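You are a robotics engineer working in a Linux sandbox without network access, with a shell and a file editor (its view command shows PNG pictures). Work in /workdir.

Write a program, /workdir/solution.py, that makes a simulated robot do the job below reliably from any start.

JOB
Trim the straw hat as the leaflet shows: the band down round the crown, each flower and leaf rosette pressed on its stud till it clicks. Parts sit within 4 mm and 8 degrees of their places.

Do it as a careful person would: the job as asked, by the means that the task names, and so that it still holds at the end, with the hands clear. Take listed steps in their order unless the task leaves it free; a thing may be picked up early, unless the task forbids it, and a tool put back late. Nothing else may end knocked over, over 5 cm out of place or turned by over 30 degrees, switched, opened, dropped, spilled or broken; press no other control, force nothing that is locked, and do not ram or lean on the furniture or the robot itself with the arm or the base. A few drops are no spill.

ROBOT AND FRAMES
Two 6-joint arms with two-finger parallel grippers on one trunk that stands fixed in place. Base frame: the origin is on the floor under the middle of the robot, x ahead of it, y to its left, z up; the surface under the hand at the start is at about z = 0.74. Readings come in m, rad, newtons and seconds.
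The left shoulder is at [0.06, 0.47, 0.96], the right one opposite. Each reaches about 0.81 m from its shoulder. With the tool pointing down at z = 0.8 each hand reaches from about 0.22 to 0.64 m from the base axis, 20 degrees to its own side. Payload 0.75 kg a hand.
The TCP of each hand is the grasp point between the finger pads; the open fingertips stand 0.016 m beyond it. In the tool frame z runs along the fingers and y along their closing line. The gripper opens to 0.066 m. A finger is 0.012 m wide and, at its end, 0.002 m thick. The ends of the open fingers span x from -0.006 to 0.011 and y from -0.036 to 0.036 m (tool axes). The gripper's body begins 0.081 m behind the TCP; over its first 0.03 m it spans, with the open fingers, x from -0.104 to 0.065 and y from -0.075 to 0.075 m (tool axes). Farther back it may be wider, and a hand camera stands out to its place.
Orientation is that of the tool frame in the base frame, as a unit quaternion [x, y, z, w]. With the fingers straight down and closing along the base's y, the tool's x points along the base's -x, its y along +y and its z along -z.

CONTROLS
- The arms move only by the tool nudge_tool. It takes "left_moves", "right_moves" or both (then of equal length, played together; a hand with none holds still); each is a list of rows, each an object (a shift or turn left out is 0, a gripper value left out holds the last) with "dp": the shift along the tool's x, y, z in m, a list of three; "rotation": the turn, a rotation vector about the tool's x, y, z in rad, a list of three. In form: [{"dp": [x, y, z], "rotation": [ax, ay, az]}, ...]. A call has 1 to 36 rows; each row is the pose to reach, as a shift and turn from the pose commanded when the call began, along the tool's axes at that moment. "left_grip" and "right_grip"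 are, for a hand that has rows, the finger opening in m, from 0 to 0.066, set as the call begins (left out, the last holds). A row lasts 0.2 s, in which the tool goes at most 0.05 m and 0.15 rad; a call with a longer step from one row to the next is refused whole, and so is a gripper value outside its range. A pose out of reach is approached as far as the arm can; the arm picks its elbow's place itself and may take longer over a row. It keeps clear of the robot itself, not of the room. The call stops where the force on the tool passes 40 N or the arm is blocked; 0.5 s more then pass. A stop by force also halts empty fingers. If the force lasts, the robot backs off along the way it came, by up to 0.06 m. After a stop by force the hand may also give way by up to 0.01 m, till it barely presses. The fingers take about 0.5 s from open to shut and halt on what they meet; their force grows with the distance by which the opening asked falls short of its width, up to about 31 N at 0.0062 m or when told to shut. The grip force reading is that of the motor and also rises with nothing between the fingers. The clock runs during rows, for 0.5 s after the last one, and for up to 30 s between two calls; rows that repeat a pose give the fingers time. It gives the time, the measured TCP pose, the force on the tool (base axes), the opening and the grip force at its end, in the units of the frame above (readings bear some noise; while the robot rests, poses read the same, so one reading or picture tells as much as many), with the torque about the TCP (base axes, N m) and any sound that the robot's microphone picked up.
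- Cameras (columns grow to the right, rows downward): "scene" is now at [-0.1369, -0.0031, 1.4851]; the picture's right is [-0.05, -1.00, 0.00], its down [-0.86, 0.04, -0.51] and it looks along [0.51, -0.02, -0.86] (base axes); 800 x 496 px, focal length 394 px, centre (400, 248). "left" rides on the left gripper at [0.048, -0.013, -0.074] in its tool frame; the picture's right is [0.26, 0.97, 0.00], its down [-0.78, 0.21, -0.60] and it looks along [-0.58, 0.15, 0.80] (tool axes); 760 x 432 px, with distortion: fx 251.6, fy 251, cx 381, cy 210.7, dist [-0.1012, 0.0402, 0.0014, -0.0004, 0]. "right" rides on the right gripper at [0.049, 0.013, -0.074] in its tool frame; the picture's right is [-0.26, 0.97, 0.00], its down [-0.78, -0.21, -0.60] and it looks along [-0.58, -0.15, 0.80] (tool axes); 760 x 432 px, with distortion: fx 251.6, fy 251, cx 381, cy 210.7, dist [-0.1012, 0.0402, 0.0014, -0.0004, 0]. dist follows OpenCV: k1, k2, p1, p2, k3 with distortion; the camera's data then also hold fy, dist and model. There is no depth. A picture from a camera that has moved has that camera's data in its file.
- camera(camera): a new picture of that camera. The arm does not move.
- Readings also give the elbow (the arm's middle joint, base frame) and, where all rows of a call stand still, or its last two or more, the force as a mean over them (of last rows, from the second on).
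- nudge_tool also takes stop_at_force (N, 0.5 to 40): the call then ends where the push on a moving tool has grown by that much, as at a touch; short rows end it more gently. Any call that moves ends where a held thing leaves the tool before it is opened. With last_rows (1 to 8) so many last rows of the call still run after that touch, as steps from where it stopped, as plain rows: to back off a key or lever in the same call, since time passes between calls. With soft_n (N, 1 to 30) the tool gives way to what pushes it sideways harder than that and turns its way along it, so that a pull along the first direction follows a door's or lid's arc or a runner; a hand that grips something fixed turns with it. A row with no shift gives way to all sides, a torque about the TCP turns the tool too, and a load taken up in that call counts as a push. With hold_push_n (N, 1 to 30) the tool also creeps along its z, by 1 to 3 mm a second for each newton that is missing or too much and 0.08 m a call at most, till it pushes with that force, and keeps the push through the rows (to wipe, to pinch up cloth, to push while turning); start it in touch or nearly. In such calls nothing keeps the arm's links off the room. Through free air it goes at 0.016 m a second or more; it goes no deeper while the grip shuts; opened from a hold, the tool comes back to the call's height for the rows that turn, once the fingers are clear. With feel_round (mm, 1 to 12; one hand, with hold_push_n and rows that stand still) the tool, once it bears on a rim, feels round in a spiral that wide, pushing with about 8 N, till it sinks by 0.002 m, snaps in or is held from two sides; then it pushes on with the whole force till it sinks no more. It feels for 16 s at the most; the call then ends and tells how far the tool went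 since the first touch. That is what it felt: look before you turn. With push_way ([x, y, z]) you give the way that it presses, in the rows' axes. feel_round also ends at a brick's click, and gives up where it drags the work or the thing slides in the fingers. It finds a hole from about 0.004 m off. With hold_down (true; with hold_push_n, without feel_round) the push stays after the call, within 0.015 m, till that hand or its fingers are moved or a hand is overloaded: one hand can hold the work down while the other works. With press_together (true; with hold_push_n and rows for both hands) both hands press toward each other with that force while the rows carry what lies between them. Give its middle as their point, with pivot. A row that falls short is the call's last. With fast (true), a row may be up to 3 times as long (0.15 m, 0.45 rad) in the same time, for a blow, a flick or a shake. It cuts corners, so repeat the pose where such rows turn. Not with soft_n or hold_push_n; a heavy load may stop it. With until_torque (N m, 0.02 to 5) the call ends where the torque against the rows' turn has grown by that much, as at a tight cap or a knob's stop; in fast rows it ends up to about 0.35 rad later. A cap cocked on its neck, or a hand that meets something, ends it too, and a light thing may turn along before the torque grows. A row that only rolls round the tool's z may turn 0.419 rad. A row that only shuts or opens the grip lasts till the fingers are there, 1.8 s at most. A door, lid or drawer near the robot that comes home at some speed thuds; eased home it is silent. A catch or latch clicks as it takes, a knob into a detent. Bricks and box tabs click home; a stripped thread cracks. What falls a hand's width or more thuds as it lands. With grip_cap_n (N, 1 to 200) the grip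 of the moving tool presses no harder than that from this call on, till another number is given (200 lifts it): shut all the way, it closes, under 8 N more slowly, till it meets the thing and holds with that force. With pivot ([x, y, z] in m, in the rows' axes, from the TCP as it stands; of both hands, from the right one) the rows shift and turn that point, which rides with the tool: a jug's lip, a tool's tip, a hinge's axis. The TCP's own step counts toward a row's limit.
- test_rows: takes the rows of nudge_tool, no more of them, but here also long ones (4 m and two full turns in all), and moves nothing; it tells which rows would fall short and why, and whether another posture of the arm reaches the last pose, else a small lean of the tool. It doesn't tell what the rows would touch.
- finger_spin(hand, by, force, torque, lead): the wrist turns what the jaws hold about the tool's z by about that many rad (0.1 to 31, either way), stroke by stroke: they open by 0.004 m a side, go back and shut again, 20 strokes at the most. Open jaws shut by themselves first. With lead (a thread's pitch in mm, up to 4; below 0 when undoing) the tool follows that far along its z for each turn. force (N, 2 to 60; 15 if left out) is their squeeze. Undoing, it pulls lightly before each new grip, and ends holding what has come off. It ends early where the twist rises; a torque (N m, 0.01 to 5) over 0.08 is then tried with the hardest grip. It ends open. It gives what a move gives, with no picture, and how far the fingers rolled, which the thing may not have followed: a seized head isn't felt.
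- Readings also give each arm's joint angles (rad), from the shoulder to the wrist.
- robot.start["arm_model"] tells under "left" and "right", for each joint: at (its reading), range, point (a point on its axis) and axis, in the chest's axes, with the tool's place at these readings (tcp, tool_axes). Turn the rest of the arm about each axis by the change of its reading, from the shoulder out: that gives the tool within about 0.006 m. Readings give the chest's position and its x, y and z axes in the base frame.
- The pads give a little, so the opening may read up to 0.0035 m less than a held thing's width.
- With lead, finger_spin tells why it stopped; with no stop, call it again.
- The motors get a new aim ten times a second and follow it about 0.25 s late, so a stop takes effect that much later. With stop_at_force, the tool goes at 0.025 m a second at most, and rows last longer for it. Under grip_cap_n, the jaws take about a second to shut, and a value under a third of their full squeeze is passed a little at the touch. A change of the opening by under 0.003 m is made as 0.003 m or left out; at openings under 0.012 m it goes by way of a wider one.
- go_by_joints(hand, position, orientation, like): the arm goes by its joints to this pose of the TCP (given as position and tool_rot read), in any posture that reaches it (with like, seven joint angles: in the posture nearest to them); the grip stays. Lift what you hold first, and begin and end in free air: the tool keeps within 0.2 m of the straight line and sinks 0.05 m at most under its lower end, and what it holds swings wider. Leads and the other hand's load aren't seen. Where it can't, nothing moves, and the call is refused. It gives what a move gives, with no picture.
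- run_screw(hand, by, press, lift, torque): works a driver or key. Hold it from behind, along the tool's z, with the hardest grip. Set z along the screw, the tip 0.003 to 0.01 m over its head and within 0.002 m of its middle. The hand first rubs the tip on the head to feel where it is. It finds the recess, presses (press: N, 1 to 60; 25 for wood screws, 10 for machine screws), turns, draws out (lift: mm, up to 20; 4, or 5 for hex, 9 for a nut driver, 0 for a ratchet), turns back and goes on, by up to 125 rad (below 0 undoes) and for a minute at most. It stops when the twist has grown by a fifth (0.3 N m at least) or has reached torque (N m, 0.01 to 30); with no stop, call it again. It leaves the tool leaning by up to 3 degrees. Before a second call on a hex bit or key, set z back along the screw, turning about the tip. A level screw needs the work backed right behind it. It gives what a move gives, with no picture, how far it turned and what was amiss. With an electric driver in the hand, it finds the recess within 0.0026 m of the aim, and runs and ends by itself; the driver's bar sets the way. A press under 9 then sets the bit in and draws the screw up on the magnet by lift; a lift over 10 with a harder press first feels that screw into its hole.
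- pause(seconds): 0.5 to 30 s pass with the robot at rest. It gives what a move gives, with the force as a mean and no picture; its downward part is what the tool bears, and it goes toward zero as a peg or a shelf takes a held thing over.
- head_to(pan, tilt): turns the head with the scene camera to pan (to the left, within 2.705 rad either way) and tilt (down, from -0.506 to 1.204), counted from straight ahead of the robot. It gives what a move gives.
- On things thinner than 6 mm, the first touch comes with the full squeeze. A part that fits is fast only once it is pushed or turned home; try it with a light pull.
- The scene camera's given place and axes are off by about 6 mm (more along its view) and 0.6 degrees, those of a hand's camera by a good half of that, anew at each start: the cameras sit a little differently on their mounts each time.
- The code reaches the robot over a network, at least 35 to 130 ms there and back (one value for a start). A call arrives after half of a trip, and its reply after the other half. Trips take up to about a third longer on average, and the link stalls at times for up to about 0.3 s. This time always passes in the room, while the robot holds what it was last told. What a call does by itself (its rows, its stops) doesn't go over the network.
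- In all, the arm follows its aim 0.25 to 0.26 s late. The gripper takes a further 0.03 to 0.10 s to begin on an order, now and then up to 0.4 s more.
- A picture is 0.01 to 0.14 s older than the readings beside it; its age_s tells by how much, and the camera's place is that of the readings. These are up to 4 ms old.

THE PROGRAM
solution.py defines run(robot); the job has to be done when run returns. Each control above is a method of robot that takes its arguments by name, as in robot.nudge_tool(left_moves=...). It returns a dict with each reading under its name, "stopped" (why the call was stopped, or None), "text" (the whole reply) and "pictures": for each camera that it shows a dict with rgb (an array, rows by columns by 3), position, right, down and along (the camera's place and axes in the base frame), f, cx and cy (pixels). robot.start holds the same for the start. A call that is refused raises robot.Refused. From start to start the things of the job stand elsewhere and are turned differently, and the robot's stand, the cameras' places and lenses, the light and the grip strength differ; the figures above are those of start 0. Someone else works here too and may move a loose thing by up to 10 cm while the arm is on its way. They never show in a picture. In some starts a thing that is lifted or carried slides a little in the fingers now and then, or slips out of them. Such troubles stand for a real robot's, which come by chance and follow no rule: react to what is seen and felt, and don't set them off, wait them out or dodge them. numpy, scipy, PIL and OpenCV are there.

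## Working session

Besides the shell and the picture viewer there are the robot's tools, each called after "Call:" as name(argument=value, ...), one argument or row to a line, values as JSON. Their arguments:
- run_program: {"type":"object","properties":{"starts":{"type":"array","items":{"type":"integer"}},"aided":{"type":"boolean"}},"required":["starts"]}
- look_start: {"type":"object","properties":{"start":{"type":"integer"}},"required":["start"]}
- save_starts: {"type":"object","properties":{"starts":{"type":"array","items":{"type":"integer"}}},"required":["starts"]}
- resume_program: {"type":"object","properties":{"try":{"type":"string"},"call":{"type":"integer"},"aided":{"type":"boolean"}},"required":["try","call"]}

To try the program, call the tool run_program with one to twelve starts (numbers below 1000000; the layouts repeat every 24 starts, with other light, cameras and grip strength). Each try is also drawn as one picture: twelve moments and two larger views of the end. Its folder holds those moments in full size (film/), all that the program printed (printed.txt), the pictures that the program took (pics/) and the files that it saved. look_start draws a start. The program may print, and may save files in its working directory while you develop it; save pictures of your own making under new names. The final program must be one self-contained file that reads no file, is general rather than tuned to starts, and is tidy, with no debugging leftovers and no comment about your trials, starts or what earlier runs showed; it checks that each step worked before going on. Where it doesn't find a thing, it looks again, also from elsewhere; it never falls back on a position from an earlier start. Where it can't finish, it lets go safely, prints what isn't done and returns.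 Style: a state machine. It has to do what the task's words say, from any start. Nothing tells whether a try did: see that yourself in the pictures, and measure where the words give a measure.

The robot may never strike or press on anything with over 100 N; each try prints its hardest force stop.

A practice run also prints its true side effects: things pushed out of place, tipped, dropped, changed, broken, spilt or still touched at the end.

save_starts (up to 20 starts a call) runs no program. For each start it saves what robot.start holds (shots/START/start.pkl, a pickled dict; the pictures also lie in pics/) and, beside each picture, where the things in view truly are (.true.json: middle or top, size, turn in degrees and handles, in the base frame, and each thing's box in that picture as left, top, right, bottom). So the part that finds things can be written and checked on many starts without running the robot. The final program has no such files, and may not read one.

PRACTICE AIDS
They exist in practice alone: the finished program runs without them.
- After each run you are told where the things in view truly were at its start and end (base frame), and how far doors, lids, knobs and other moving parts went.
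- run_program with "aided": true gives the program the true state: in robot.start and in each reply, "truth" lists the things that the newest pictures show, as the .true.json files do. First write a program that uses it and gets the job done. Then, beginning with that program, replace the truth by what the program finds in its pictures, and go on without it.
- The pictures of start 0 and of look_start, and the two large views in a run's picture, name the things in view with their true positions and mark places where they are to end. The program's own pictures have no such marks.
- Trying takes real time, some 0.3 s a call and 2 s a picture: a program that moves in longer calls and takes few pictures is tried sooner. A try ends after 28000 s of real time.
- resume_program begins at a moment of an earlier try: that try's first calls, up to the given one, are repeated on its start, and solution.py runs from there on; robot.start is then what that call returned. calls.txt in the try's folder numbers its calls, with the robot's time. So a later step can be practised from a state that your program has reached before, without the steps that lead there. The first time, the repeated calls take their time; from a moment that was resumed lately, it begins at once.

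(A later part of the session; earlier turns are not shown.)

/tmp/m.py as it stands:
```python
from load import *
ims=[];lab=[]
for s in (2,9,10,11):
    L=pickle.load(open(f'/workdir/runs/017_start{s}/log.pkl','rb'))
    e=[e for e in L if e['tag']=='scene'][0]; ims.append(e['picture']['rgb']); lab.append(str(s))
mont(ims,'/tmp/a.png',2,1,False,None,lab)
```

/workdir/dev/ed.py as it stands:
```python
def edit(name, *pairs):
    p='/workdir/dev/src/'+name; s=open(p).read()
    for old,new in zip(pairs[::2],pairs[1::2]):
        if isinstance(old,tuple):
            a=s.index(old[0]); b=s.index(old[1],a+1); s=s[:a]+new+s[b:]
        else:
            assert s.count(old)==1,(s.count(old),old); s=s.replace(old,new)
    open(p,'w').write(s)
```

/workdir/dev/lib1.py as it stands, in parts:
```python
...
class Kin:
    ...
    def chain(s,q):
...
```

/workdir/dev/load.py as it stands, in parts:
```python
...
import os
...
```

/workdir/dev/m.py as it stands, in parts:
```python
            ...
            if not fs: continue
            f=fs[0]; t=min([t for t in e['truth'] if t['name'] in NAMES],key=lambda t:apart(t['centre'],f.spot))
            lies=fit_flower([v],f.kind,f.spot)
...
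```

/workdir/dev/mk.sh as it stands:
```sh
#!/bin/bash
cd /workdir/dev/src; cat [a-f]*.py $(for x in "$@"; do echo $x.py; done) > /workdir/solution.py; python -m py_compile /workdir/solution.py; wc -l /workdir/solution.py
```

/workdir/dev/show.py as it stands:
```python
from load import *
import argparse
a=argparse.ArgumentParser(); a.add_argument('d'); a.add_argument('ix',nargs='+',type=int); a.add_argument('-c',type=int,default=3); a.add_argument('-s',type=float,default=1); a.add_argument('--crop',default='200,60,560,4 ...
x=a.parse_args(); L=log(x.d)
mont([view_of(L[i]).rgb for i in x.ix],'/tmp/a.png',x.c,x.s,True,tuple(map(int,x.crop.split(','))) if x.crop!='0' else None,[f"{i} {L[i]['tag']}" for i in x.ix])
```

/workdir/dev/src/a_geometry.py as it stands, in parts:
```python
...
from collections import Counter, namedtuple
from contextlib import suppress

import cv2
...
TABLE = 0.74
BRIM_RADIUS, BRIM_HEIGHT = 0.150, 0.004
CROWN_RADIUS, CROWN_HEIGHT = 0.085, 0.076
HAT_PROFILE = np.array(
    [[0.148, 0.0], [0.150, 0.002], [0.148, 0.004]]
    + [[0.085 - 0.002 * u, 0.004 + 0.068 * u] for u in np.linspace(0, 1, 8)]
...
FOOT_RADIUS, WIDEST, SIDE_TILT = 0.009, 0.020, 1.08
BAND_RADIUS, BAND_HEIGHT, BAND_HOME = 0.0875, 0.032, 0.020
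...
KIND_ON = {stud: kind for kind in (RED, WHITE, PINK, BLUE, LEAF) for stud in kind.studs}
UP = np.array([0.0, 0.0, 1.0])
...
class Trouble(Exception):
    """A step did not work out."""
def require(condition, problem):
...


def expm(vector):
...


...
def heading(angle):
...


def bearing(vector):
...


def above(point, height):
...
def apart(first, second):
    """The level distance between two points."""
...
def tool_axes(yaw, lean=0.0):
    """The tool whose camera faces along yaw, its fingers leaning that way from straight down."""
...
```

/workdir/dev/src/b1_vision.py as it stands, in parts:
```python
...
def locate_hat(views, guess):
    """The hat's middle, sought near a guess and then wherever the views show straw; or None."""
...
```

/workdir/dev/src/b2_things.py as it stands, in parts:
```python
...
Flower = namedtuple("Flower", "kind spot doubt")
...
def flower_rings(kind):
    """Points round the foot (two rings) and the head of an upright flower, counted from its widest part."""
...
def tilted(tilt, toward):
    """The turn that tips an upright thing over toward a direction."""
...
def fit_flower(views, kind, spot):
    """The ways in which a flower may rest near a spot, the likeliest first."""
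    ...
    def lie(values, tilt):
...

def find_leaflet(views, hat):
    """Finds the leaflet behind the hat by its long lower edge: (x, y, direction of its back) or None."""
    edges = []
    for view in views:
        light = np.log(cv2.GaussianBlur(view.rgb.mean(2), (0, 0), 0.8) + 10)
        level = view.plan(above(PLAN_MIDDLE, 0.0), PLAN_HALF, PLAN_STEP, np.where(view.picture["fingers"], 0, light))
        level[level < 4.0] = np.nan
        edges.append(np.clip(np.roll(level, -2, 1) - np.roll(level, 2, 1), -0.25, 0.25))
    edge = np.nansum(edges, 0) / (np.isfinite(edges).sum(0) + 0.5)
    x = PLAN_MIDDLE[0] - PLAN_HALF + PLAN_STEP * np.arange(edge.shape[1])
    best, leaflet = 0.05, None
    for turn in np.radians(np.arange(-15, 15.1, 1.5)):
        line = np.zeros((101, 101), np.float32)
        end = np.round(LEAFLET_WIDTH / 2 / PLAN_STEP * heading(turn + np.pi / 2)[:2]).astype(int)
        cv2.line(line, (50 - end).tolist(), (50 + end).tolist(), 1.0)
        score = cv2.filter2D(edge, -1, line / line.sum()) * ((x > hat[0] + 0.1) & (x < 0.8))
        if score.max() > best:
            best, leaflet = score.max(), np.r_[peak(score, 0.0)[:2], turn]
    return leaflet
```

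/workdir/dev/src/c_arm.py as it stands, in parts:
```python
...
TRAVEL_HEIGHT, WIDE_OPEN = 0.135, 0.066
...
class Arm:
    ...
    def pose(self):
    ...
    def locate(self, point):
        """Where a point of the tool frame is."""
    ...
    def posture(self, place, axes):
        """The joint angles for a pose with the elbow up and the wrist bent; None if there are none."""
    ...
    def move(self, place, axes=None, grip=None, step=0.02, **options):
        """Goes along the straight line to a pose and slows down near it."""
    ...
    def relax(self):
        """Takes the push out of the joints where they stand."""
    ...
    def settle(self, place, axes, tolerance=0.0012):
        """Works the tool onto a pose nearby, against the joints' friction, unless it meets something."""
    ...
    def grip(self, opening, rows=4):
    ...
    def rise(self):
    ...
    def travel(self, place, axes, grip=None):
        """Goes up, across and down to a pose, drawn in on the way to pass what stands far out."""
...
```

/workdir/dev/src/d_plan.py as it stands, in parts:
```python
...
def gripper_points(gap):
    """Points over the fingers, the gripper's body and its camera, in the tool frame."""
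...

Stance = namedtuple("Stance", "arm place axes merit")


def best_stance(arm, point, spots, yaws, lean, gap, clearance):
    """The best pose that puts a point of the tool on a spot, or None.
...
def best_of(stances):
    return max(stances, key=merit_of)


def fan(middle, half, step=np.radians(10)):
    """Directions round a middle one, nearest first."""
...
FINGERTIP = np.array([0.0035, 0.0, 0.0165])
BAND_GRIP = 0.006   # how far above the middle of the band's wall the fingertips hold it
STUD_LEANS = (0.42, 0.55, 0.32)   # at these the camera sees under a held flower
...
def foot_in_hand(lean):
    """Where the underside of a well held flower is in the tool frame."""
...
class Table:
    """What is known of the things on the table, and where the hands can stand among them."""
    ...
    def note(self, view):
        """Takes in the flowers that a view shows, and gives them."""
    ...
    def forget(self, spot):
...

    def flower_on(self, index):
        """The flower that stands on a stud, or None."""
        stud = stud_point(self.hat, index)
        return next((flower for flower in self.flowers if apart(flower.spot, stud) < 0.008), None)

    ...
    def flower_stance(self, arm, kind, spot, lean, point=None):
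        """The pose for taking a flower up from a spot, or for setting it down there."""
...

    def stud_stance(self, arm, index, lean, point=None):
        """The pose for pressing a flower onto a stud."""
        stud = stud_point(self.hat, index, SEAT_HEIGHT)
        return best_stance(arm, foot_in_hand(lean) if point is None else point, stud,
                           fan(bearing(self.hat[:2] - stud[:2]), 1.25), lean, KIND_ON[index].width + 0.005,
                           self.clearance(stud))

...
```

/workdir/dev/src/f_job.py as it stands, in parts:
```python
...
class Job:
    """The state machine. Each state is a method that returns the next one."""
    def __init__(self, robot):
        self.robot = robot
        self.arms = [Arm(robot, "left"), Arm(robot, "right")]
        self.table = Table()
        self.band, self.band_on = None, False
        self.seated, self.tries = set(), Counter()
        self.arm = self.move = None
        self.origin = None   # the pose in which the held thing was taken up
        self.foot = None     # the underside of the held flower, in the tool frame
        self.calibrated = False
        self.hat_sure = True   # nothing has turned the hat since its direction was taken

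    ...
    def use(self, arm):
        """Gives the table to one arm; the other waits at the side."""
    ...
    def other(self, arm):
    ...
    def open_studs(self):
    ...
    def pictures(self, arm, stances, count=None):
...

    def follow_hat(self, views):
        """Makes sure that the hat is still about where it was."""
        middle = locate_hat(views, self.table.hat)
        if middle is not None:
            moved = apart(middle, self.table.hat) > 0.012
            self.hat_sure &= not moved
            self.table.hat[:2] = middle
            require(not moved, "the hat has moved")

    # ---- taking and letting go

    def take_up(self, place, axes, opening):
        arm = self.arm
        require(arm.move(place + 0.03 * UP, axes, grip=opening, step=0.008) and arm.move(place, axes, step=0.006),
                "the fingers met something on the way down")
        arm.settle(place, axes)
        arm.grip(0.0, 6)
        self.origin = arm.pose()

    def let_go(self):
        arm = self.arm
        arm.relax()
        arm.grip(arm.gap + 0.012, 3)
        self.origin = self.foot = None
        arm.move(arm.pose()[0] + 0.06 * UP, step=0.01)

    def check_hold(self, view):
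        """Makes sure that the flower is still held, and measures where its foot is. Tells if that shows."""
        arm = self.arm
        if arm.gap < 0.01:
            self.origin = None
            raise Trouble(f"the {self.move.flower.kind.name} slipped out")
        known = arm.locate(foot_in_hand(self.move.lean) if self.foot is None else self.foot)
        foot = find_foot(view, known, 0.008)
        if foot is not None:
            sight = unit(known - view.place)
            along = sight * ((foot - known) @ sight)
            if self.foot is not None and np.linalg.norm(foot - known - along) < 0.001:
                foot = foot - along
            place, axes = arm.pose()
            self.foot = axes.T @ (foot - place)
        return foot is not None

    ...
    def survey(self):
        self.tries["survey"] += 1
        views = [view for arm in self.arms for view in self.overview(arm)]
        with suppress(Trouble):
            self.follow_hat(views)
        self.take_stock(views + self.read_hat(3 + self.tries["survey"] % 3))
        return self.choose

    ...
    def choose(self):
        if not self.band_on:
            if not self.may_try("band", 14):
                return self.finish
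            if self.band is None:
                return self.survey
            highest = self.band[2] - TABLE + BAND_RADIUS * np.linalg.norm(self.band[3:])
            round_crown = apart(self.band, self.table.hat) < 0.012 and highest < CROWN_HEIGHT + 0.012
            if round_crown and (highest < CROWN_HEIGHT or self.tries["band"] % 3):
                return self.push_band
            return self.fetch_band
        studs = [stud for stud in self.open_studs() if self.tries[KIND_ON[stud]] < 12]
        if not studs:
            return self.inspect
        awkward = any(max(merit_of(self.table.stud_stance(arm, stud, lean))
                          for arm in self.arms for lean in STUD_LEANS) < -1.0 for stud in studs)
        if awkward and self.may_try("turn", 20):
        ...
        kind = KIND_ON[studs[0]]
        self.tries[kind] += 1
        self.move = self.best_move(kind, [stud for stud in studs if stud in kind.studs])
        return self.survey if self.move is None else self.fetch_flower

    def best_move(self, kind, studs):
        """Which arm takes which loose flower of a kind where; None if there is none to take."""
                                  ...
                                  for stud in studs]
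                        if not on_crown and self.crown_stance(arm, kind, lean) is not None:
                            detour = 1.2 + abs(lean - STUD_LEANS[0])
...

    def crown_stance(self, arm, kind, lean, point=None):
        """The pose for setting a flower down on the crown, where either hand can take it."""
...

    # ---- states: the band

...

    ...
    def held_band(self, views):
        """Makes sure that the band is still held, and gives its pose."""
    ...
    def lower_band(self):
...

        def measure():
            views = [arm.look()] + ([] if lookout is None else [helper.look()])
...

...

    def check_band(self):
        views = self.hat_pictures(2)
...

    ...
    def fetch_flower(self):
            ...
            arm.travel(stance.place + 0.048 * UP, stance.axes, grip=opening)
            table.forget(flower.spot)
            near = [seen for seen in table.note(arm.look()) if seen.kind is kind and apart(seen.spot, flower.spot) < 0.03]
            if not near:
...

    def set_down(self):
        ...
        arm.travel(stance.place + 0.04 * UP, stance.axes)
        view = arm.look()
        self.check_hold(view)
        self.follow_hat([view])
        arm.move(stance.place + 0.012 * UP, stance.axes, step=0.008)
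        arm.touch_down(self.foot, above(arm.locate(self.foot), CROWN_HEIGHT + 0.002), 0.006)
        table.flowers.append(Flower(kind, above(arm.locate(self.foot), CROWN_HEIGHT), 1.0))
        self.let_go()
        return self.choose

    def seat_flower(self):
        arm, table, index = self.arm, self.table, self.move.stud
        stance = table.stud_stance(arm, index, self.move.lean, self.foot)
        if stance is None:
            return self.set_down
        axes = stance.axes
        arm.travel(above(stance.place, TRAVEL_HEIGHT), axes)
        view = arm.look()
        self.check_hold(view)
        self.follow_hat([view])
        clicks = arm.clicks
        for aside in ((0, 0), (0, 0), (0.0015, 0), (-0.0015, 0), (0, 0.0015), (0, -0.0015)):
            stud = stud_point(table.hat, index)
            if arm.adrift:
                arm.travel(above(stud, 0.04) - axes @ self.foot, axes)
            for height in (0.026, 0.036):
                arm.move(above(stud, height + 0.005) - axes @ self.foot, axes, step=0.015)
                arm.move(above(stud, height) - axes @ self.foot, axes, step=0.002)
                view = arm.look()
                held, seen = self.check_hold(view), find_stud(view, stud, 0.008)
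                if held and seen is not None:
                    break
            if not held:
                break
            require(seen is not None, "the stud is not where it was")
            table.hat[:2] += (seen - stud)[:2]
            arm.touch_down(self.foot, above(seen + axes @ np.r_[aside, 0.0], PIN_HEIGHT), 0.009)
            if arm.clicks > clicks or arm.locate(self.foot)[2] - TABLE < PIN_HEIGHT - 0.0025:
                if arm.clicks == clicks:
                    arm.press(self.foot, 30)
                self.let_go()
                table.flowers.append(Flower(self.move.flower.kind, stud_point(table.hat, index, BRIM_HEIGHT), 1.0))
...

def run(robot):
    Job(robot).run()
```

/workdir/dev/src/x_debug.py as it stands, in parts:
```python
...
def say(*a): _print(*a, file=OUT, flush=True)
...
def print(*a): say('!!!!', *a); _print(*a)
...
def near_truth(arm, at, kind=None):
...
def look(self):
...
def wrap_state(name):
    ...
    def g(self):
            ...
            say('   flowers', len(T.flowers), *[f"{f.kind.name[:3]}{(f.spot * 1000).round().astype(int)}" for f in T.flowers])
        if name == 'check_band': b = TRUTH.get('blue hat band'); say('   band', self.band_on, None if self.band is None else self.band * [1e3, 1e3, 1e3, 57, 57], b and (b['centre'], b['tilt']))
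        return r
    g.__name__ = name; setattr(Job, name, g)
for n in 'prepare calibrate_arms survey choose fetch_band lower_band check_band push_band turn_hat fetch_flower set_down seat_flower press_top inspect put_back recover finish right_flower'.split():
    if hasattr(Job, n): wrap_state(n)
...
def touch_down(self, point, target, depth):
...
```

```bash
cd /workdir/dev; sed -i "s/key=lambda t:apart(t\['centre'\],f.spot))/key=lambda t:apart(t['centre'],f.spot),default=dict(tilt=-1))/" m.py; python m.py
```

```text
red  13 margins [-0.25 -0.24 -0.21 -0.21 -0.2  -0.2  -0.02 -0.02 -0.02 -0.02 -0.01 -0.01 -0.01] 
  scores [0.32 0.32 0.36 0.36 0.36 0.36 0.59 0.59 0.59 0.6  0.58 0.59 0.61] 
  shift [3.7 3.7 3.4 3.5 3.5 3.3 1.9 2.2 2.1 1.3 1.3 1.7 1.8] tilts [180, 180, 180, 180]
whit 20 margins [-0.05 -0.04 -0.03 -0.02 -0.02 -0.02 -0.02 -0.01 -0.01 -0.01 -0.01 -0.01 -0.01 -0.   -0.   -0.    0.    0.    0.    0.01] 
  scores [0.38 0.48 0.42 0.44 0.43 0.43 0.47 0.43 0.44 0.42 0.44 0.44 0.42 0.42 0.42 0.45 0.45 0.41 0.42 0.45] 
  shift [2.6 4.9 1.4 1.2 0.5 0.4 4.5 0.5 0.6 0.2 0.8 0.7 0.8 0.5 0.7 0.8 0.8 0.2 0.1 0.4] tilts []
pink 17 margins [-0.02 -0.02 -0.02 -0.02 -0.02 -0.02 -0.02 -0.02 -0.02 -0.02 -0.02 -0.02 -0.01 -0.01 -0.01 -0.01  0.  ] 
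  scores [0.44 0.44 0.44 0.44 0.44 0.44 0.44 0.44 0.44 0.43 0.44 0.45 0.45 0.45 0.46 0.46 0.47] 
  shift [1.  1.  1.5 1.6 1.1 0.6 0.8 1.2 0.7 0.9 1.  0.8 1.  1.1 0.7 1.3 1. ] tilts []
blue 16 margins [-0.   -0.   -0.   -0.   -0.    0.    0.    0.    0.    0.01  0.01  0.01  0.01  0.02  0.03  0.03] 
  scores [0.39 0.37 0.39 0.38 0.38 0.37 0.38 0.38 0.37 0.37 0.36 0.36 0.37 0.36 0.34 0.37] 
  shift [0.5 0.6 0.8 0.4 0.7 0.2 0.6 0.4 0.5 0.3 0.1 0.1 0.4 0.1 0.5 0.2] tilts []
leaf 32 margins [-0.06 -0.05 -0.05 -0.04 -0.04 -0.02 -0.02 -0.02  0.01  0.01  0.01  0.01  0.02  0.02  0.02  0.02  0.02  0.02  0.02  0.03  0.03  0.03  0.03  0.03  0.03  0.03  0.03  0.04  0.04  0.04  0.04  0.05] 
  scores [0.5  0.54 0.51 0.54 0.54 0.48 0.46 0.57 0.59 0.41 0.25 0.41 0.41 0.41 0.41 0.4  0.41 0.37 0.41 0.38 0.36 0.41 0.37 0.39 0.41 0.34 0.35 0.4  0.39 0.4  0.4  0.35] 
  shift [4.6 4.5 3.9 4.7 4.5 4.1 3.6 4.1 4.3 0.3 0.3 0.5 0.8 0.6 0.9 0.6 1.  0.7 1.3 0.4 0.6 0.9 0.6 0.7 1.3 0.4 0.1 0.7 0.7 0.6 1.  0.5] tilts []
024_start0:24 pink rose 64 [-0.08 -0.04 -0.19 -0.06 -0.14 -0.15]
024_start0:32 white blossom 63 [-0.16 -0.05   nan -0.11 -0.21 -0.23]
024_start0:40 red rose 0 [ 0.05  0.   -0.01 -0.01  0.09  0.06]
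024_start0:48 leaf rosette 60 [-0.09 -0.31 -0.27  0.01 -0.24   nan]
024_start0:56 leaf rosette 61 [-0.1  -0.34 -0.18 -0.23   nan]
024_start0:63 blue anemone 180 [-0.33 -0.32 -0.27 -0.25 -0.26 -0.36]
024_start0:71 pink rose 64 [-0.16 -0.24 -0.05 -0.06 -0.17 -0.21]
024_start13:24 blue anemone 63 [-0.1  -0.24 -0.15 -0.02 -0.15   nan]
024_start13:32 pink rose 69 [-0.07 -0.14 -0.13 -0.   -0.15 -0.22]
024_start13:40 leaf rosette 0 [ 0.02 -0.    0.    0.01  0.05  0.01]
024_start13:48 red rose 58 [-0.02 -0.11 -0.08 -0.08 -0.2 ]
024_start13:55 white blossom 64 [-0.21 -0.02   nan -0.24 -0.17]
024_start13:62 blue anemone 64 [-0.18   nan -0.02 -0.13   nan]
024_start13:69 pink rose 63 [-0.06 -0.18 -0.06 -0.02 -0.13 -0.24]
```

```bash
cd /workdir; grep -c "hold .* True" runs/025_*/out.txt; grep -n "hold .* False\|hold none" runs/025_*/out.txt | cut -c1-200; grep -n "stud None" runs/025_*/out.txt | cut -c1-160; rm -f /tmp/a.png; python dev/show.py '025_start10' 70 71 72 68 -c 2 -s 1.0
```

```text
runs/025_start10/out.txt:30
runs/025_start11/out.txt:29
runs/025_start2/out.txt:34
runs/025_start21/out.txt:0
runs/025_start22/out.txt:29
runs/025_start5/out.txt:29
runs/025_start2/out.txt:80:   hold 110 False gap 0.036 foot-nom [-0.5 -0.1 -1.2] free None true (array([-1. ,  0.6, -1.1]), 0)
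runs/025_start10/out.txt:70:t=809 call=455 pic=68 fetch_flower right leaf rosette [ 375.7 -394.9  740. ] lean 0.42 stud None merit -1.4
runs/025_start11/out.txt:97:t=1298 call=727 pic=114 fetch_flower right leaf rosette [ 278.7 -385.9  740. ] lean 0.42 stud None merit -1.6
runs/025_start2/out.txt:53:t=826 call=490 pic=94 fetch_flower right white blossom [ 460.9 -310.1  740. ] lean 0.42 stud None merit -1.7
runs/025_start2/out.txt:104:t=1391 call=798 pic=125 fetch_flower right leaf rosette [ 318.9 -405.4  740. ] lean 0.42 stud None merit -1.7
runs/025_start22/out.txt:101:t=1365 call=741 pic=114 fetch_flower right leaf rosette [ 374.7 -493.2  740. ] lean 0.42 stud None merit -1.5
runs/025_start5/out.txt:75:t=960 call=520 pic=78 fetch_flower right leaf rosette [ 468.1 -359.5  740. ] lean 0.42 stud None merit -1.4
```

View /tmp/a.png

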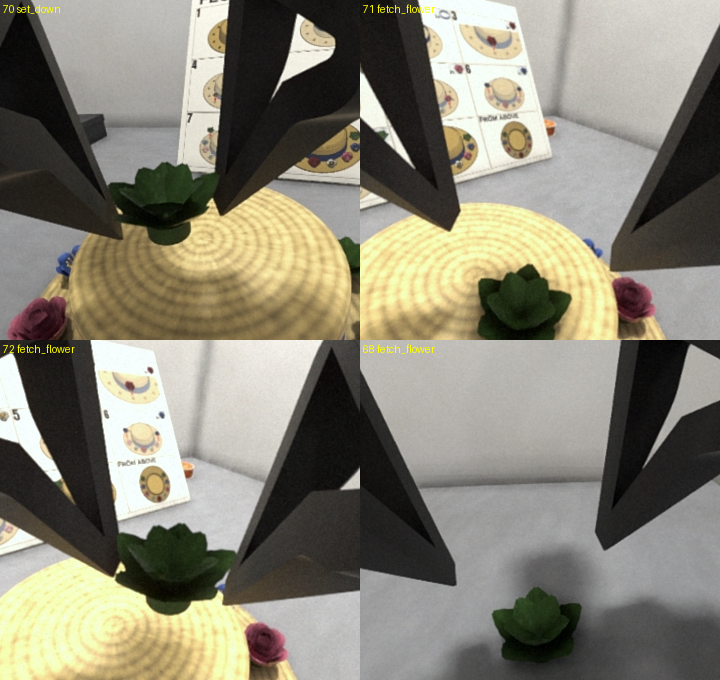

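```bash
cd /workdir/dev; cat > m.py <<'E'
from ed import edit
edit('a_geometry.py',
"CROWN_RADIUS, CROWN_HEIGHT = 0.085, 0.076\n",
"CROWN_RADIUS, CROWN_HEIGHT = 0.085, 0.076\nCROWN_SHOULDER = 0.062   # from here down the crown has its full width\n")
edit('d_plan.py',
"BAND_GRIP = 0.006 ", "BAND_GRIP = 0.008 ",
"    def stud_stance(self",
'''    def flower_views(self, arm, spot):
        """Poses from which a hand sees a flower from different sides."""
        for turn in (0.0, 1.2, 2.4, -2.4, -1.2):
            yaws = fan(bearing(spot - arm.chain.shoulder) + turn, 0.35)
            stance = best_of(best_stance(arm, np.zeros(3), spot + 0.09 * UP, yaws, lean, WIDE_OPEN, self.clearance())
                             for lean in (0.3, 0.0, -0.3, 0.6))
            if stance is not None:
                yield stance

    def free_spots(self, spots, but):
        """Those of the spots that no flower stands near, but for the one at this place."""
        others = [flower for flower in self.flowers if apart(flower.spot, but) > 0.02]
        return [spot for spot in spots if all(np.linalg.norm(flower.spot - spot) > 0.055 for flower in others)]

    def crown_stance(self, arm, flower, lean, point=None):
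        """The pose for setting a flower down on the crown, where either hand can take it."""
        spots = [above(self.hat, CROWN_HEIGHT) + 0.04 * heading(np.pi - arm.side * angle)
                 for angle in (0.0, 0.8, -0.8, 1.7, -1.7)]
        stances = (self.flower_stance(arm, flower.kind, spot, lean, point)
                   for spot in self.free_spots(spots, flower.spot))
        return next((stance for stance in stances if stance is not None), None)

    def righting(self, arms, kind, lie):
        """How to tip a toppled flower toward upright, or None.

        One on its side is taken by its head, one upside down by its foot.
        """
        inverted = lie.tilt > SIDE_TILT
        point, spot, opening = ((np.array([0.0035, 0.0, 0.012]), lie.middle + WIDEST * UP, 0.034) if inverted
                                else (np.array([0.002, 0.0, 0.006]), lie.middle, kind.width + 0.016))
        clearance, grasps = self.clearance(spot), []
        for arm, way, lean in product(arms, (1, -1), np.arange(-0.75, 0.9, 0.1)):
            yaws = fan(lie.toward + (way < 0) * np.pi, np.pi if inverted else 0.18)
            grasp = best_stance(arm, point, spot, yaws, lean, opening, clearance)
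            end = np.clip(lean + way * lie.tilt, -0.7, 0.9)
            if grasp is not None:
                grasps.append((grasp.merit + 4 * abs(end - lean) - 0.5 * max(abs(lean), abs(end)), grasp, end))
        shape = lie.middle + flower_rings(kind) @ tilted(lie.tilt, lie.toward).T
        for _, grasp, end in sorted(grasps, key=lambda choice: -choice[0])[:12]:
            arm, held = grasp.arm, (shape.reshape(-1, 3) - grasp.place) @ grasp.axes
            lowest = held[(held @ tool_axes(0.0, end)[2]).argmin()]
            spots = [above([x, arm.side * y], 0.0) for y in (0.3, 0.24, 0.36) for x in (0.42, 0.36, 0.48)]
            landing = best_of(best_stance(arm, lowest, goal, fan(bearing(end * (goal - arm.chain.shoulder)), 1.6),
                                          end, kind.width + 0.012, clearance)
                              for goal in self.free_spots(spots, above(spot, 0.0))
                              if apart(goal, self.hat) > BRIM_RADIUS + 0.06)
            if landing is not None:
                return Righting(grasp, opening, landing, lowest)
        return None

    def stud_stance(self''',
'Stance = namedtuple("Stance", "arm place axes merit")\n',
'Stance = namedtuple("Stance", "arm place axes merit")\nRighting = namedtuple("Righting", "grasp opening landing lowest")   # lowest: what lands first, in the tool frame\n',
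"    return max(stances, key=merit_of)", "    return max(stances, key=merit_of, default=None)")
edit('a_geometry.py', "from contextlib import suppress\n", "from itertools import product\n")
edit('f_job.py',
"        self.calibrated = False\n", "        self.lie = None      # how the chosen flower rests, once it has been examined\n        self.calibrated = False\n",
'''        with suppress(Trouble):
            self.follow_hat(views)
''', '''        self.track_hat(views)
''',
("    def follow_hat(self, views):", "    # ---- taking and letting go"),
'''    def track_hat(self, views):
        """Takes in where the hat's middle is now. Tells whether it is still about where it was."""
        middle = locate_hat(views, self.table.hat)
        if middle is None:
            return True
        still = apart(middle, self.table.hat) < 0.012
        self.hat_sure &= still
        self.table.hat[:2] = middle
        return still

    def follow_hat(self, views):
        require(self.track_hat(views), "the hat has moved")

''',
("    def let_go(self):", "    def check_hold"),
'''    def let_go(self, opening=0.0):
        arm = self.arm
        arm.relax()
        arm.grip(max(opening, arm.gap + 0.012), 3)
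        self.origin = self.foot = None
        arm.move(arm.pose()[0] + 0.06 * UP, step=0.01)

    def land(self, stance, point):
        """Lowers the held flower until this point of it rests where the stance has it, and lets go."""
        arm, flower = self.arm, self.move.flower
        floor = (stance.place + stance.axes @ point)[2] - TABLE
        arm.move(stance.place + 0.012 * UP, stance.axes, step=0.008)
        arm.touch_down(point, above(arm.locate(point), floor + 0.002), 0.006)
        self.table.flowers.append(Flower(flower.kind, above(arm.locate(point), floor), 1.0))
        self.let_go(flower.kind.width + 0.012)

''',
('''            highest = self.band[2] - TABLE + BAND_RADIUS''', "        studs = [stud for stud in self.open_studs() if"),
'''            past_shoulder = rim_height(self.band) < CROWN_SHOULDER - 0.004
            return self.push_band if past_shoulder and apart(self.band, self.table.hat) < 0.012 else self.fetch_band
''',
'''        self.tries[kind] += 1
        self.move = self.best_move(kind, [stud for stud in studs if stud in kind.studs])
''','''        self.move, self.lie = self.best_move(kind, [stud for stud in studs if stud in kind.studs]), None
        self.tries[kind] += 2 if self.move is None else 1
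''',
"self.tries[KIND_ON[stud]] < 12", "self.tries[KIND_ON[stud]] < 18",
"self.crown_stance(arm, kind, lean) is not None", "table.crown_stance(arm, flower, lean) is not None",
("    def crown_stance(self, arm, kind, lean, point=None):", "    # ---- states: the band"), "",
("        def measure():", "    def check_band"),
'''        drift = np.zeros(3)
        for _ in range(12):
            views = [arm.look()] + ([] if lookout is None else [helper.look()])
            self.follow_hat(views)
            band = self.held_band(views)
            rim, offset = rim_height(band), (band[:3] - above(table.hat, 0.0)) * [1, 1, 0]
            if rim < CROWN_SHOULDER - 0.002:
                arm.grip(0.012, 5)
                self.origin = None
                arm.rise()
                return self.check_band
            place, axes = arm.pose()
            level = expm(-np.r_[band[3:], 0.0])
            place, axes = above(table.hat, BAND_HEIGHT / 2) + level @ (place - band[:3]), level @ axes
            if rim > CROWN_HEIGHT - 0.003:
                ready = (np.linalg.norm(offset) < 0.0025 and np.linalg.norm(band[3:]) < 0.04
                         and rim < CROWN_HEIGHT + 0.022)
                height = CROWN_SHOULDER + 0.005 if ready else CROWN_HEIGHT + 0.012
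            else:
                if rim < CROWN_SHOULDER + 0.002:
                    drift = np.clip(drift + 0.6 * offset, -0.002, 0.002)
                place = place - drift
                arm.settle(place + (CROWN_SHOULDER + 0.005) * UP, axes, 0.0008)
                fingertip = (place + axes @ FINGERTIP)[2] - TABLE - 0.005 * np.sin(self.band_lean)
                height = max(CROWN_SHOULDER - 0.009, CROWN_HEIGHT + 0.002 - fingertip)
            arm.move(place + (height + 0.0015) * UP, axes, step=0.005)
            arm.settle(place + height * UP, axes)
        raise Trouble("the band does not go over the crown")

''',
('''            table.forget(flower.spot)
            near = [seen''', "    def seat_flower"),
'''            view = arm.look()
            near = table.find_again(flower, [view])
            if not near:
                return self.choose
            shift, flower = near[0].spot - flower.spot, near[0]
            if np.linalg.norm(shift) < 0.01:
                break
        self.move = self.move._replace(flower=flower)
        lies = fit_flower([view], kind, flower.spot)
        if self.lie is None and all(lie.tilt for lie in lies if lie.score > lies[0].score - 0.07):
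            return self.examine_flower
        self.take_up(stance.place + shift, stance.axes, opening)
        if arm.gap > 0.7 * kind.width:
            table.forget(flower.spot)
            arm.move(self.origin[0] + 0.06 * UP, stance.axes, step=0.012)
            if self.check_hold(arm.look()):
                return self.set_down if self.move.stud is None else self.seat_flower
            if self.lie is not None:
                self.foot = foot_in_hand(lean)
                return self.set_down
            arm.move(self.origin[0] + 0.001 * UP, self.origin[1], step=0.006)
        self.let_go(opening)
        require(self.lie is None, f"the {kind.name} was not well in the fingers")
        return self.examine_flower

    def examine_flower(self):
        """Looks at the chosen flower from all sides, to tell whether it stands upright."""
        table, flower = self.table, self.move.flower
        views = self.pictures(self.arm, table.flower_views(self.arm, flower.spot))
        near = table.find_again(flower, views)
        if not near:
            return self.choose
        flower = min(near, key=lambda one: sum(np.linalg.norm(one.spot - other.spot) for other in near))
        self.move, self.lie = self.move._replace(flower=flower), fit_flower(views, flower.kind, flower.spot)[0]
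        return self.right_flower if self.lie.tilt else self.fetch_flower

    def right_flower(self):
        """Takes a toppled flower up, tips it toward upright and sets it down on a free spot."""
        flower = self.move.flower
        plan = self.table.righting(self.arms, flower.kind, self.lie)
        require(plan is not None, f"there is no room to take the toppled {flower.kind.name}")
        grasp, landing = plan.grasp, plan.landing
        arm = self.use(grasp.arm)
        arm.travel(grasp.place + 0.05 * UP, grasp.axes, grip=plan.opening)
        self.take_up(grasp.place, grasp.axes, plan.opening)
        self.origin = None
        self.table.forget(flower.spot)
        require(arm.gap > 0.01, f"the toppled {flower.kind.name} was missed")
        arm.travel(landing.place + 0.04 * UP, landing.axes)
        require(arm.gap > 0.01, f"the toppled {flower.kind.name} slipped out")
        self.land(landing, plan.lowest)
        return self.choose

    def set_down(self):
        """Stands the flower on the crown, from where either hand can take it anew."""
        arm = self.arm
        stance = self.table.crown_stance(arm, self.move.flower, self.move.lean, self.foot)
        require(stance is not None, "the crown is out of reach")
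        arm.travel(stance.place + 0.04 * UP, stance.axes)
        view = arm.look()
        self.check_hold(view)
        self.follow_hat([view])
        self.land(stance, self.foot)
        return self.choose

''')
edit('d_plan.py', "    def flower_on(self, index):",
'''    def find_again(self, flower, views):
        """What these views show of a known flower, near where it was."""
        self.forget(flower.spot)
        return [seen for view in views for seen in self.note(view)
                if seen.kind is flower.kind and apart(seen.spot, flower.spot) < 0.035]

    def flower_on(self, index):''')
edit('b2_things.py', "def find_leaflet(views, hat):",
'''def rim_height(pose):
    """The height of the highest point of the band's lower rim."""
    return pose[2] - TABLE - BAND_HEIGHT / 2 + BAND_RADIUS * np.linalg.norm(pose[3:])


def find_leaflet(views, hat):''')
s=open('src/x_debug.py').read()
s=s.replace("finish right_flower'","finish right_flower examine_flower'")
s=s.replace("        if name == 'check_band':","        if name == 'examine_flower' and self.lie is not None: say('   lie', self.lie, near_truth(self.arm, self.lie.middle, self.move.flower.kind))\n        if name == 'check_band':")
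s=s.replace("def run(robot):","""_rt = Table.righting
def righting(self, *a):
    r = _rt(self, *a)
    def d(s): return (s.arm.hand, s.place * 1000, 'z', s.axes[:, 2] * 100, 'x', s.axes[:, 0] * 100, round(s.merit, 1))
    say('   righting', *(d(r.grasp) + d(r.landing) if r else [None])); return r
Table.righting = righting
def run(robot):""")
open('src/x_debug.py','w').write(s)
E
python m.py; cat > m.py <<'E'
from load import *
for lean in (-0.8,-0.75,-0.7,0.85,0.9,1.0):
    R=tool_axes(0,lean); B=gripper_points(0.055)
    for nm,pt,h in (('side',[0.002,0,0.006],0.016),('foot',[0.0035,0,0.012],0.022),('footland',[0.0035,0,0.012],0.015)):
        z=((B-pt)@R.T)[:,2]+h; print(lean,nm,'fingers %.1f body %.1f'%(z[:156].min()*1e3,z[156:].min()*1e3),end=' | ')
    print()
E
python m.py
```

```text
-0.8 side fingers 6.5 body 10.3 | -0.8 foot fingers 15.6 body 19.4 | -0.8 footland fingers 8.6 body 12.4 | 
-0.75 side fingers 6.3 body 17.6 | -0.75 foot fingers 15.7 body 27.0 | -0.75 footland fingers 8.7 body 20.0 | 
-0.7 side fingers 6.1 body 25.0 | -0.7 foot fingers 15.7 body 34.6 | -0.7 footland fingers 8.7 body 27.6 | 
0.85 side fingers 4.5 body 17.5 | 0.85 foot fingers 15.6 body 28.6 | 0.85 footland fingers 8.6 body 21.6 | 
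0.9 side fingers 4.7 body 12.6 | 0.9 foot fingers 15.6 body 23.6 | 0.9 footland fingers 8.6 body 16.6 | 
1.0 side fingers 5.1 body 3.0 | 1.0 foot fingers 15.6 body 13.5 | 1.0 footland fingers 8.6 body 6.5 | 
```

```bash
cd /workdir/dev; cat > src/x9.py <<'E'


def topple(job, flower, mode):
    T = job.table; arm = job.use(job.arms[int(flower.spot[1] < 0)]); kind = flower.kind; job.tag = 'x'
    out = bearing(flower.spot - arm.chain.shoulder); lean = 0.7
    st = T.flower_stance(arm, kind, flower.spot, lean)
    if st is None: say('no stance'); return
    arm.travel(st.place + 0.048 * UP, st.axes, grip=0.064); job.take_up(st.place, st.axes, 0.064); job.origin = None
    arm.move(st.place + 0.08 * UP); T.forget(flower.spot); spot = flower.spot
    lean2, height = dict(side=(-0.7, 0.03), over=(-1.35, 0.11), drop=(0.7, 0.11))[mode]
    ys = list(fan(out + np.pi * (lean2 < 0), 2.5 if mode == 'side' else 1.0))
    if mode == 'side': RNG.shuffle(ys)
    for y in ys:
        R = tool_axes(y, lean2); p = above(spot, height)
        if arm.posture(p, R) is not None and arm.posture(above(p, TRAVEL_HEIGHT), R) is not None and T.clearance()(p + gripper_points(0.06) @ R.T) > 0.003: break
    else:
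        for l in (-1.2, -1.1, -1.0, -0.9):
            R = tool_axes(out + np.pi, l)
            if arm.posture(p, R) is not None and arm.posture(above(p, TRAVEL_HEIGHT), R) is not None: break
    arm.travel(p + 0.02 * UP, R); arm.move(p, R, step=0.005)
    arm.grip(0.066, 6); arm.move(p + 0.06 * UP); arm.look()
    t = near_truth(arm, p, kind); say('toppled', kind.name, mode, t and (t['centre'], t['tilt']))
RNG = np.random.default_rng(0); _choose = Job.choose
def choose(self):
    if self.tries['toppled'] or not self.band_on: return _choose(self)
    self.tries['toppled'] = 1; T = self.table; seen = Counter()
    for n, flower in enumerate(sorted(T.flowers, key=lambda f: f.spot[1] * SIGN)):
        seen[flower.kind] += 1
        if seen[flower.kind] > 1: continue
        try: topple(self, flower, ('side', 'over', 'side')[RNG.integers(3)])
        except Trouble as e: say('trouble', e)
    return self.survey
Job.choose = choose
_run = run
def run(robot):
    global RNG, SIGN
    h = [t for t in robot.start['truth'] if t['name'] == 'straw hat'][0]
    RNG = np.random.default_rng(int(h['centre'][0] * 1000)); SIGN = RNG.choice([-1, 1])
    _run(robot)
E
./mk.sh x_debug x9
```

```text
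2182 /workdir/solution.py
```

Call:
run_program(
  starts=[21,13,7],
  aided=true,
)

```text
start 21: the program ran to its end; ended at 3816 s after 2273 calls; force stops 0; side effects: none; picture: runs/026_start21/film.png
truly, at the start (base frame, m): straw hat middle [0.452, -0.024, 0.778], turned 104.0 degrees; blue hat band middle [0.395, 0.27, 0.756], turned -92.0 degrees; leaf rosette middle [0.325, -0.339, 0.752], turned -21.0 degrees; blue anemone middle [0.454, -0.511, 0.751], turned 154.0 degrees; pink hat rose middle [0.569, 0.216, 0.756], turned -79.0 degrees; white blossom middle [0.612, -0.38, 0.751], turned 60.0 degrees; red hat rose middle [0.462, -0.333, 0.758], turned -83.0 degrees; white blossom middle [0.328, -0.255, 0.751], turned 106.0 degrees; pink hat rose middle [0.486, -0.427, 0.756], turned 54.0 degrees; blue anemone middle [0.695, 0.204, 0.751], turned 153.0 degrees; leaf rosette middle [0.623, -0.277, 0.752], turned 169.0 degrees
truly, at the end (base frame, m): straw hat middle [0.454, -0.022, 0.778], turned -96.0 degrees; blue hat band middle [0.453, -0.022, 0.76], turned 46.0 degrees; leaf rosette middle [0.523, 0.074, 0.757], turned -146.0 degrees; blue anemone middle [0.431, -0.556, 0.753], turned -117.0 degrees; pink hat rose middle [0.406, 0.088, 0.761], turned -97.0 degrees; white blossom middle [0.575, -0.263, 0.753], turned -73.0 degrees; red hat rose middle [0.335, -0.009, 0.763], turned -7.0 degrees; white blossom middle [0.345, -0.071, 0.756], turned 174.0 degrees; pink hat rose middle [0.384, -0.119, 0.761], turned 135.0 degrees; blue anemone middle [0.467, 0.098, 0.756], turned 81.0 degrees; leaf rosette middle [0.503, -0.133, 0.757], turned -97.0 degrees
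Not done: the white blossom on stud -1, the blue anemone on stud 3

start 13: the program ran to its end; ended at 3120 s after 1960 calls; force stops 0; side effects: none; picture: runs/026_start13/film.png
truly, at the start (base frame, m): straw hat middle [0.413, -0.038, 0.778], turned -90.0 degrees; blue hat band middle [0.358, 0.24, 0.756], turned 98.0 degrees; leaf rosette middle [0.478, -0.279, 0.752], turned 69.0 degrees; blue anemone middle [0.514, -0.493, 0.751], turned 60.0 degrees; pink hat rose middle [0.672, 0.239, 0.756], turned 133.0 degrees; white blossom middle [0.296, -0.47, 0.751], turned 33.0 degrees; red hat rose middle [0.364, -0.28, 0.758], turned 21.0 degrees; white blossom middle [0.281, -0.272, 0.751], turned 52.0 degrees; pink hat rose middle [0.541, -0.394, 0.756], turned -137.0 degrees; blue anemone middle [0.565, 0.172, 0.751], turned -161.0 degrees; leaf rosette middle [0.256, -0.349, 0.752], turned 161.0 degrees
truly, at the end (base frame, m): straw hat middle [0.412, -0.039, 0.778], turned -90.0 degrees; blue hat band middle [0.412, -0.038, 0.76], turned 80.0 degrees; leaf rosette middle [0.482, -0.271, 0.752], turned -62.0 degrees; blue anemone middle [0.514, -0.493, 0.751], turned 60.0 degrees; pink hat rose middle [0.703, 0.237, 0.755], turned -20.0 degrees; white blossom middle [0.308, 0.021, 0.756], turned 84.0 degrees; red hat rose middle [0.292, -0.039, 0.763], turned 60.0 degrees; white blossom middle [0.511, -0.243, 0.753], turned 61.0 degrees; pink hat rose middle [0.352, -0.143, 0.761], turned 13.0 degrees; blue anemone middle [0.561, 0.161, 0.753], turned -17.0 degrees; leaf rosette middle [0.359, -0.34, 0.754], turned 167.0 degrees; drilled block middle [0.508, 0.855, 0.761], turned -90.0 degrees
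right_flower: there is no room to take the toppled pink rose
right_flower: there is no room to take the toppled pink rose
right_flower: there is no room to take the toppled pink rose
right_flower: there is no room to take the toppled pink rose
right_flower: there is no room to take the toppled pink rose
right_flower: there is no room to take the toppled pink rose
right_flower: there is no room to take the toppled pink rose
right_flower: there is no room to take the toppled pink rose
right_flower: there is no room to take the toppled pink rose
right_flower: there is no room to take the toppled pink rose
Not done: the white blossom on stud 1, the pink rose on stud -2, the blue anemone on stud -3, the blue anemone on stud 3, the leaf rosette on stud -4, the leaf rosette on stud 4

start 7: the program ran to its end; ended at 3098 s after 1765 calls; force stops 0; side effects: none; picture: runs/026_start7/film.png
truly, at the start (base frame, m): straw hat middle [0.472, -0.034, 0.778], turned -91.0 degrees; blue hat band middle [0.438, 0.252, 0.756], turned -95.0 degrees; leaf rosette middle [0.698, -0.332, 0.752], turned 103.0 degrees; blue anemone middle [0.379, -0.234, 0.751], turned 140.0 degrees; pink hat rose middle [0.61, 0.193, 0.756], turned 105.0 degrees; white blossom middle [0.457, -0.41, 0.751], turned -38.0 degrees; red hat rose middle [0.554, -0.41, 0.758], turned -160.0 degrees; white blossom middle [0.63, -0.242, 0.751], turned -43.0 degrees; pink hat rose middle [0.31, -0.384, 0.756], turned 109.0 degrees; blue anemone middle [0.59, 0.384, 0.751], turned -37.0 degrees; leaf rosette middle [0.48, -0.279, 0.752], turned -167.0 degrees
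truly, at the end (base frame, m): straw hat middle [0.467, -0.033, 0.778], turned -89.0 degrees; blue hat band middle [0.467, -0.032, 0.76], turned -112.0 degrees; leaf rosette middle [0.525, 0.073, 0.757], turned 95.0 degrees; blue anemone middle [0.47, -0.153, 0.756], turned 123.0 degrees; pink hat rose middle [0.405, 0.069, 0.761], turned 179.0 degrees; white blossom middle [0.364, -0.095, 0.756], turned 73.0 degrees; red hat rose middle [0.347, -0.036, 0.763], turned -102.0 degrees; white blossom middle [0.667, -0.197, 0.753], turned 142.0 degrees; pink hat rose middle [0.409, -0.138, 0.761], turned -90.0 degrees; blue anemone middle [0.465, 0.087, 0.756], turned -66.0 degrees; leaf rosette middle [0.53, -0.138, 0.757], turned -49.0 degrees
Not done: the white blossom on stud -1
```

```bash
cd /workdir; rm -rf runs/*/pics; for d in runs/026_*; do echo $d; grep "held band\|   band " $d/out.txt | cut -c1-130; done; cat > dev/brief.py <<'E'
import sys,re
for l in open(sys.argv[1]):
    if re.search(r'toppled|examine|right_flower|righting|   lie |!!!!|fetch_flower|False|none|survey|END',l):
        l=re.sub(r"Lie\(score=np.float\d+\(([-\d.]{5})[^)]*\), middle=array\(\[[^]]*\]\), tilt=([\d.]{3})\d*, toward=np.float64\(([-\d.]{3,5})[^)]*\)\)",r"\1 tilt \2 toward \3",l)
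        l=re.sub(r"\{'name[^}]*'centre': (\[[^]]*\])[^}]*'tilt': (\d+)[^}]*\}",r"\1 \2",l)
        l=re.sub(r' +',' ',l); print(l[:190].rstrip())
E
python dev/brief.py runs/026_start7/out.txt | head -90
```

```text
runs/026_start13
   held band 23 [352.6 235.4 859.6  -0.2  -0.7] hat [408.5 -42.6] ([0.355, 0.24, 0.861], 0)
   held band 25 [405.8 -44.1 866.1  -0.2  -0.2] hat [408.3 -42.7] ([0.41, -0.039, 0.866], 0)
   held band 27 [406.4 -42.3 843.1   0.3   0.2] hat [408.3 -42.6] ([0.41, -0.038, 0.843], 1)
   held band 29 [406.6 -43.4 822.7  -0.1   0.2] hat [408.4 -42.5] ([0.411, -0.038, 0.824], 0)
   held band 31 [407.2 -42.7 811.8  -0.2  -0.2] hat [408.2 -42.5] ([0.412, -0.038, 0.813], 0)
   band True [407.1 -42.2 761.1   0.2   1.1] ([0.412, -0.038, 0.76], 0)
runs/026_start21
   held band 23 [395.6 269.8 860.8  -0.4  -1.1] hat [454.  -19.8] ([0.395, 0.267, 0.862], 0)
   held band 25 [455.2 -21.8 866.8  -0.6  -0.3] hat [454.4 -20.4] ([0.452, -0.025, 0.867], 0)
   held band 27 [455.1 -21.6 844.    0.4  -0.4] hat [454.5 -20.3] ([0.453, -0.025, 0.845], 1)
   held band 29 [456.2 -21.6 822.6  -0.2   0.4] hat [453.9 -20.2] ([0.454, -0.025, 0.824], 1)
   held band 31 [454.5 -22.  809.8   0.1   0.2] hat [454.2 -20.5] ([0.452, -0.025, 0.811], 1)
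   band True [453.6 -20.  761.3   0.    0.7] ([0.452, -0.025, 0.76], 0)
runs/026_start7
   held band 23 [439.3 253.6 858.3  -0.4  -1.3] hat [470.4 -35.5] ([0.439, 0.255, 0.86], 0)
   held band 25 [473.  -31.1 864.6   0.1  -0.2] hat [470.6 -35.2] ([0.472, -0.031, 0.865], 0)
   held band 27 [468.3 -33.  844.    0.1  -0.3] hat [470.7 -35.2] ([0.47, -0.032, 0.845], 1)
   held band 29 [470.6 -32.9 844.8  -0.   -0.2] hat [470.6 -35.4] ([0.472, -0.032, 0.845], 1)
   held band 31 [470.8 -33.1 844.9   0.   -0.2] hat [470.7 -35.4] ([0.472, -0.032, 0.846], 1)
   held band 33 [470.5 -34.4 822.4   0.1   0.5] hat [470.2 -35.3] ([0.472, -0.033, 0.824], 1)
   held band 35 [470.1 -34.  809.   -0.1  -0.1] hat [470.  -34.2] ([0.471, -0.033, 0.81], 0)
   band True [469.9 -33.1 761.    0.9   0.5] ([0.471, -0.033, 0.76], 0)
toppled blue anemone over ([0.606, 0.334, 0.751], 0)
toppled pink rose over ([0.493, 0.195, 0.756], 180)
toppled leaf rosette over ([0.375, -0.266, 0.755], 62)
toppled red rose side ([0.553, -0.398, 0.757], 58)
t=470 call=242 pic=44 survey
t=605 call=327 pic=62 fetch_flower right red rose [ 549.4 -398.4 740. ] lean 0.42 stud 0 merit -0.1
t=620 call=332 pic=63 examine_flower
 lie 0.500 tilt 1.0 toward 4.358 [0.553, -0.398, 0.757] 58
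t=670 call=358 pic=68 right_flower
 righting right [ 550.4 -405.7 763.1] z [ 18.1 49. -85.3] x [29.6 80. 52.3] 0.0 right [ 485.8 -305. 766.2] z [ 39.9 -31.1 -86.3] x [-68. 53.1 -50.6] -0.3
t=720 call=380 pic=68 fetch_flower right red rose [ 480.2 -299.8 740. ] lean 0.42 stud 0 merit -0.1
t=786 call=417 pic=73 fetch_flower right white blossom [ 456.8 -410.1 740. ] lean 0.32 stud 1 merit -0.8
t=854 call=453 pic=77 survey
t=997 call=546 pic=97 survey
t=1105 call=616 pic=113 survey
t=1231 call=698 pic=131 survey
t=1372 call=788 pic=151 survey
t=1479 call=858 pic=167 survey
t=1607 call=941 pic=185 survey
t=1746 call=1030 pic=205 survey
t=1855 call=1101 pic=221 survey
t=1981 call=1183 pic=239 fetch_flower left pink rose [481.8 189. 740. ] lean 0.42 stud -2 merit -0.3
t=1998 call=1191 pic=241 examine_flower
 lie 0.534 tilt 3.1 toward 0.185 [0.493, 0.195, 0.756] 180
t=2048 call=1217 pic=246 right_flower
 righting left [501.1 200.4 778.4] z [-51.7 -44.4 -73.2] x [-55.5 -47.7 68.2] -0.1 left [475.4 268.3 767.3] z [ 15.4 -76.8 -62.2] x [-12.2 61. -78.3] -0.3
t=2108 call=1242 pic=246 fetch_flower left pink rose [479.1 239.8 740. ] lean 0.42 stud -2 merit -0.3
t=2120 call=1250 pic=248 examine_flower
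 lie 0.396 tilt 1.0 toward 4.874 [0.473, 0.257, 0.755] 69
t=2171 call=1276 pic=253 right_flower
 righting left [474.7 247.2 761.3] z [ -8.4 51.6 -85.3] x [-13.7 84.1 52.3] 0.0 left [480.1 232.3 766.2] z [ 9.9 -49.6 -86.3] x [-16.9 84.6 -50.6] -0.3
t=2219 call=1298 pic=253 fetch_flower left pink rose [479.3 240.5 740. ] lean 0.42 stud -2 merit -0.3
t=2289 call=1338 pic=257 fetch_flower right pink rose [ 308.3 -385.3 740. ] lean 0.42 stud 2 merit -0.5
t=2367 call=1374 pic=261 fetch_flower left blue anemone [606.7 332.2 740. ] lean 0.42 stud -3 merit -0.1
t=2439 call=1413 pic=265 fetch_flower right blue anemone [ 361.7 -221.2 740. ] lean 0.42 stud 3 merit -0.2
t=2508 call=1448 pic=269 fetch_flower right leaf rosette [ 368.7 -266.1 740. ] lean 0.42 stud 4 merit -0.2
 hold none 270 0.0377
t=2541 call=1463 pic=271 examine_flower
 lie 0.302 tilt 1.0 toward 2.877 [0.377, -0.267, 0.755] 62
t=2592 call=1489 pic=276 right_flower
 righting right [ 365.9 -265.1 763.7] z [ 58.4 -15.8 -79.6] x [-76.8 20.8 -60.5] -0.1 right [ 473.2 -289. 764.6] z [ 32.9 -25.6 -90.9] x [ 71.7 -55.9 41.7] -0.3
t=2644 call=1512 pic=276 fetch_flower right leaf rosette [ 482.7 -299.3 740. ] lean 0.42 stud 4 merit -0.2
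t=2712 call=1546 pic=280 survey
t=2854 call=1637 pic=300 fetch_flower right leaf rosette [ 696.6 -334.6 740. ] lean 0.42 stud None merit -1.3
t=2925 call=1672 pic=303 fetch_flower left leaf rosette [429.5 -36.9 816. ] lean 0.42 stud -4 merit 6.9
!!!! Not done: the white blossom on stud -1
END t=3098 {'band': 1, 'toppled': 1, 'survey': 11, 'red rose': 2, 'white blossom': 19, 'pink rose': 4, 'blue anemone': 2, 'leaf rosette': 6}
```

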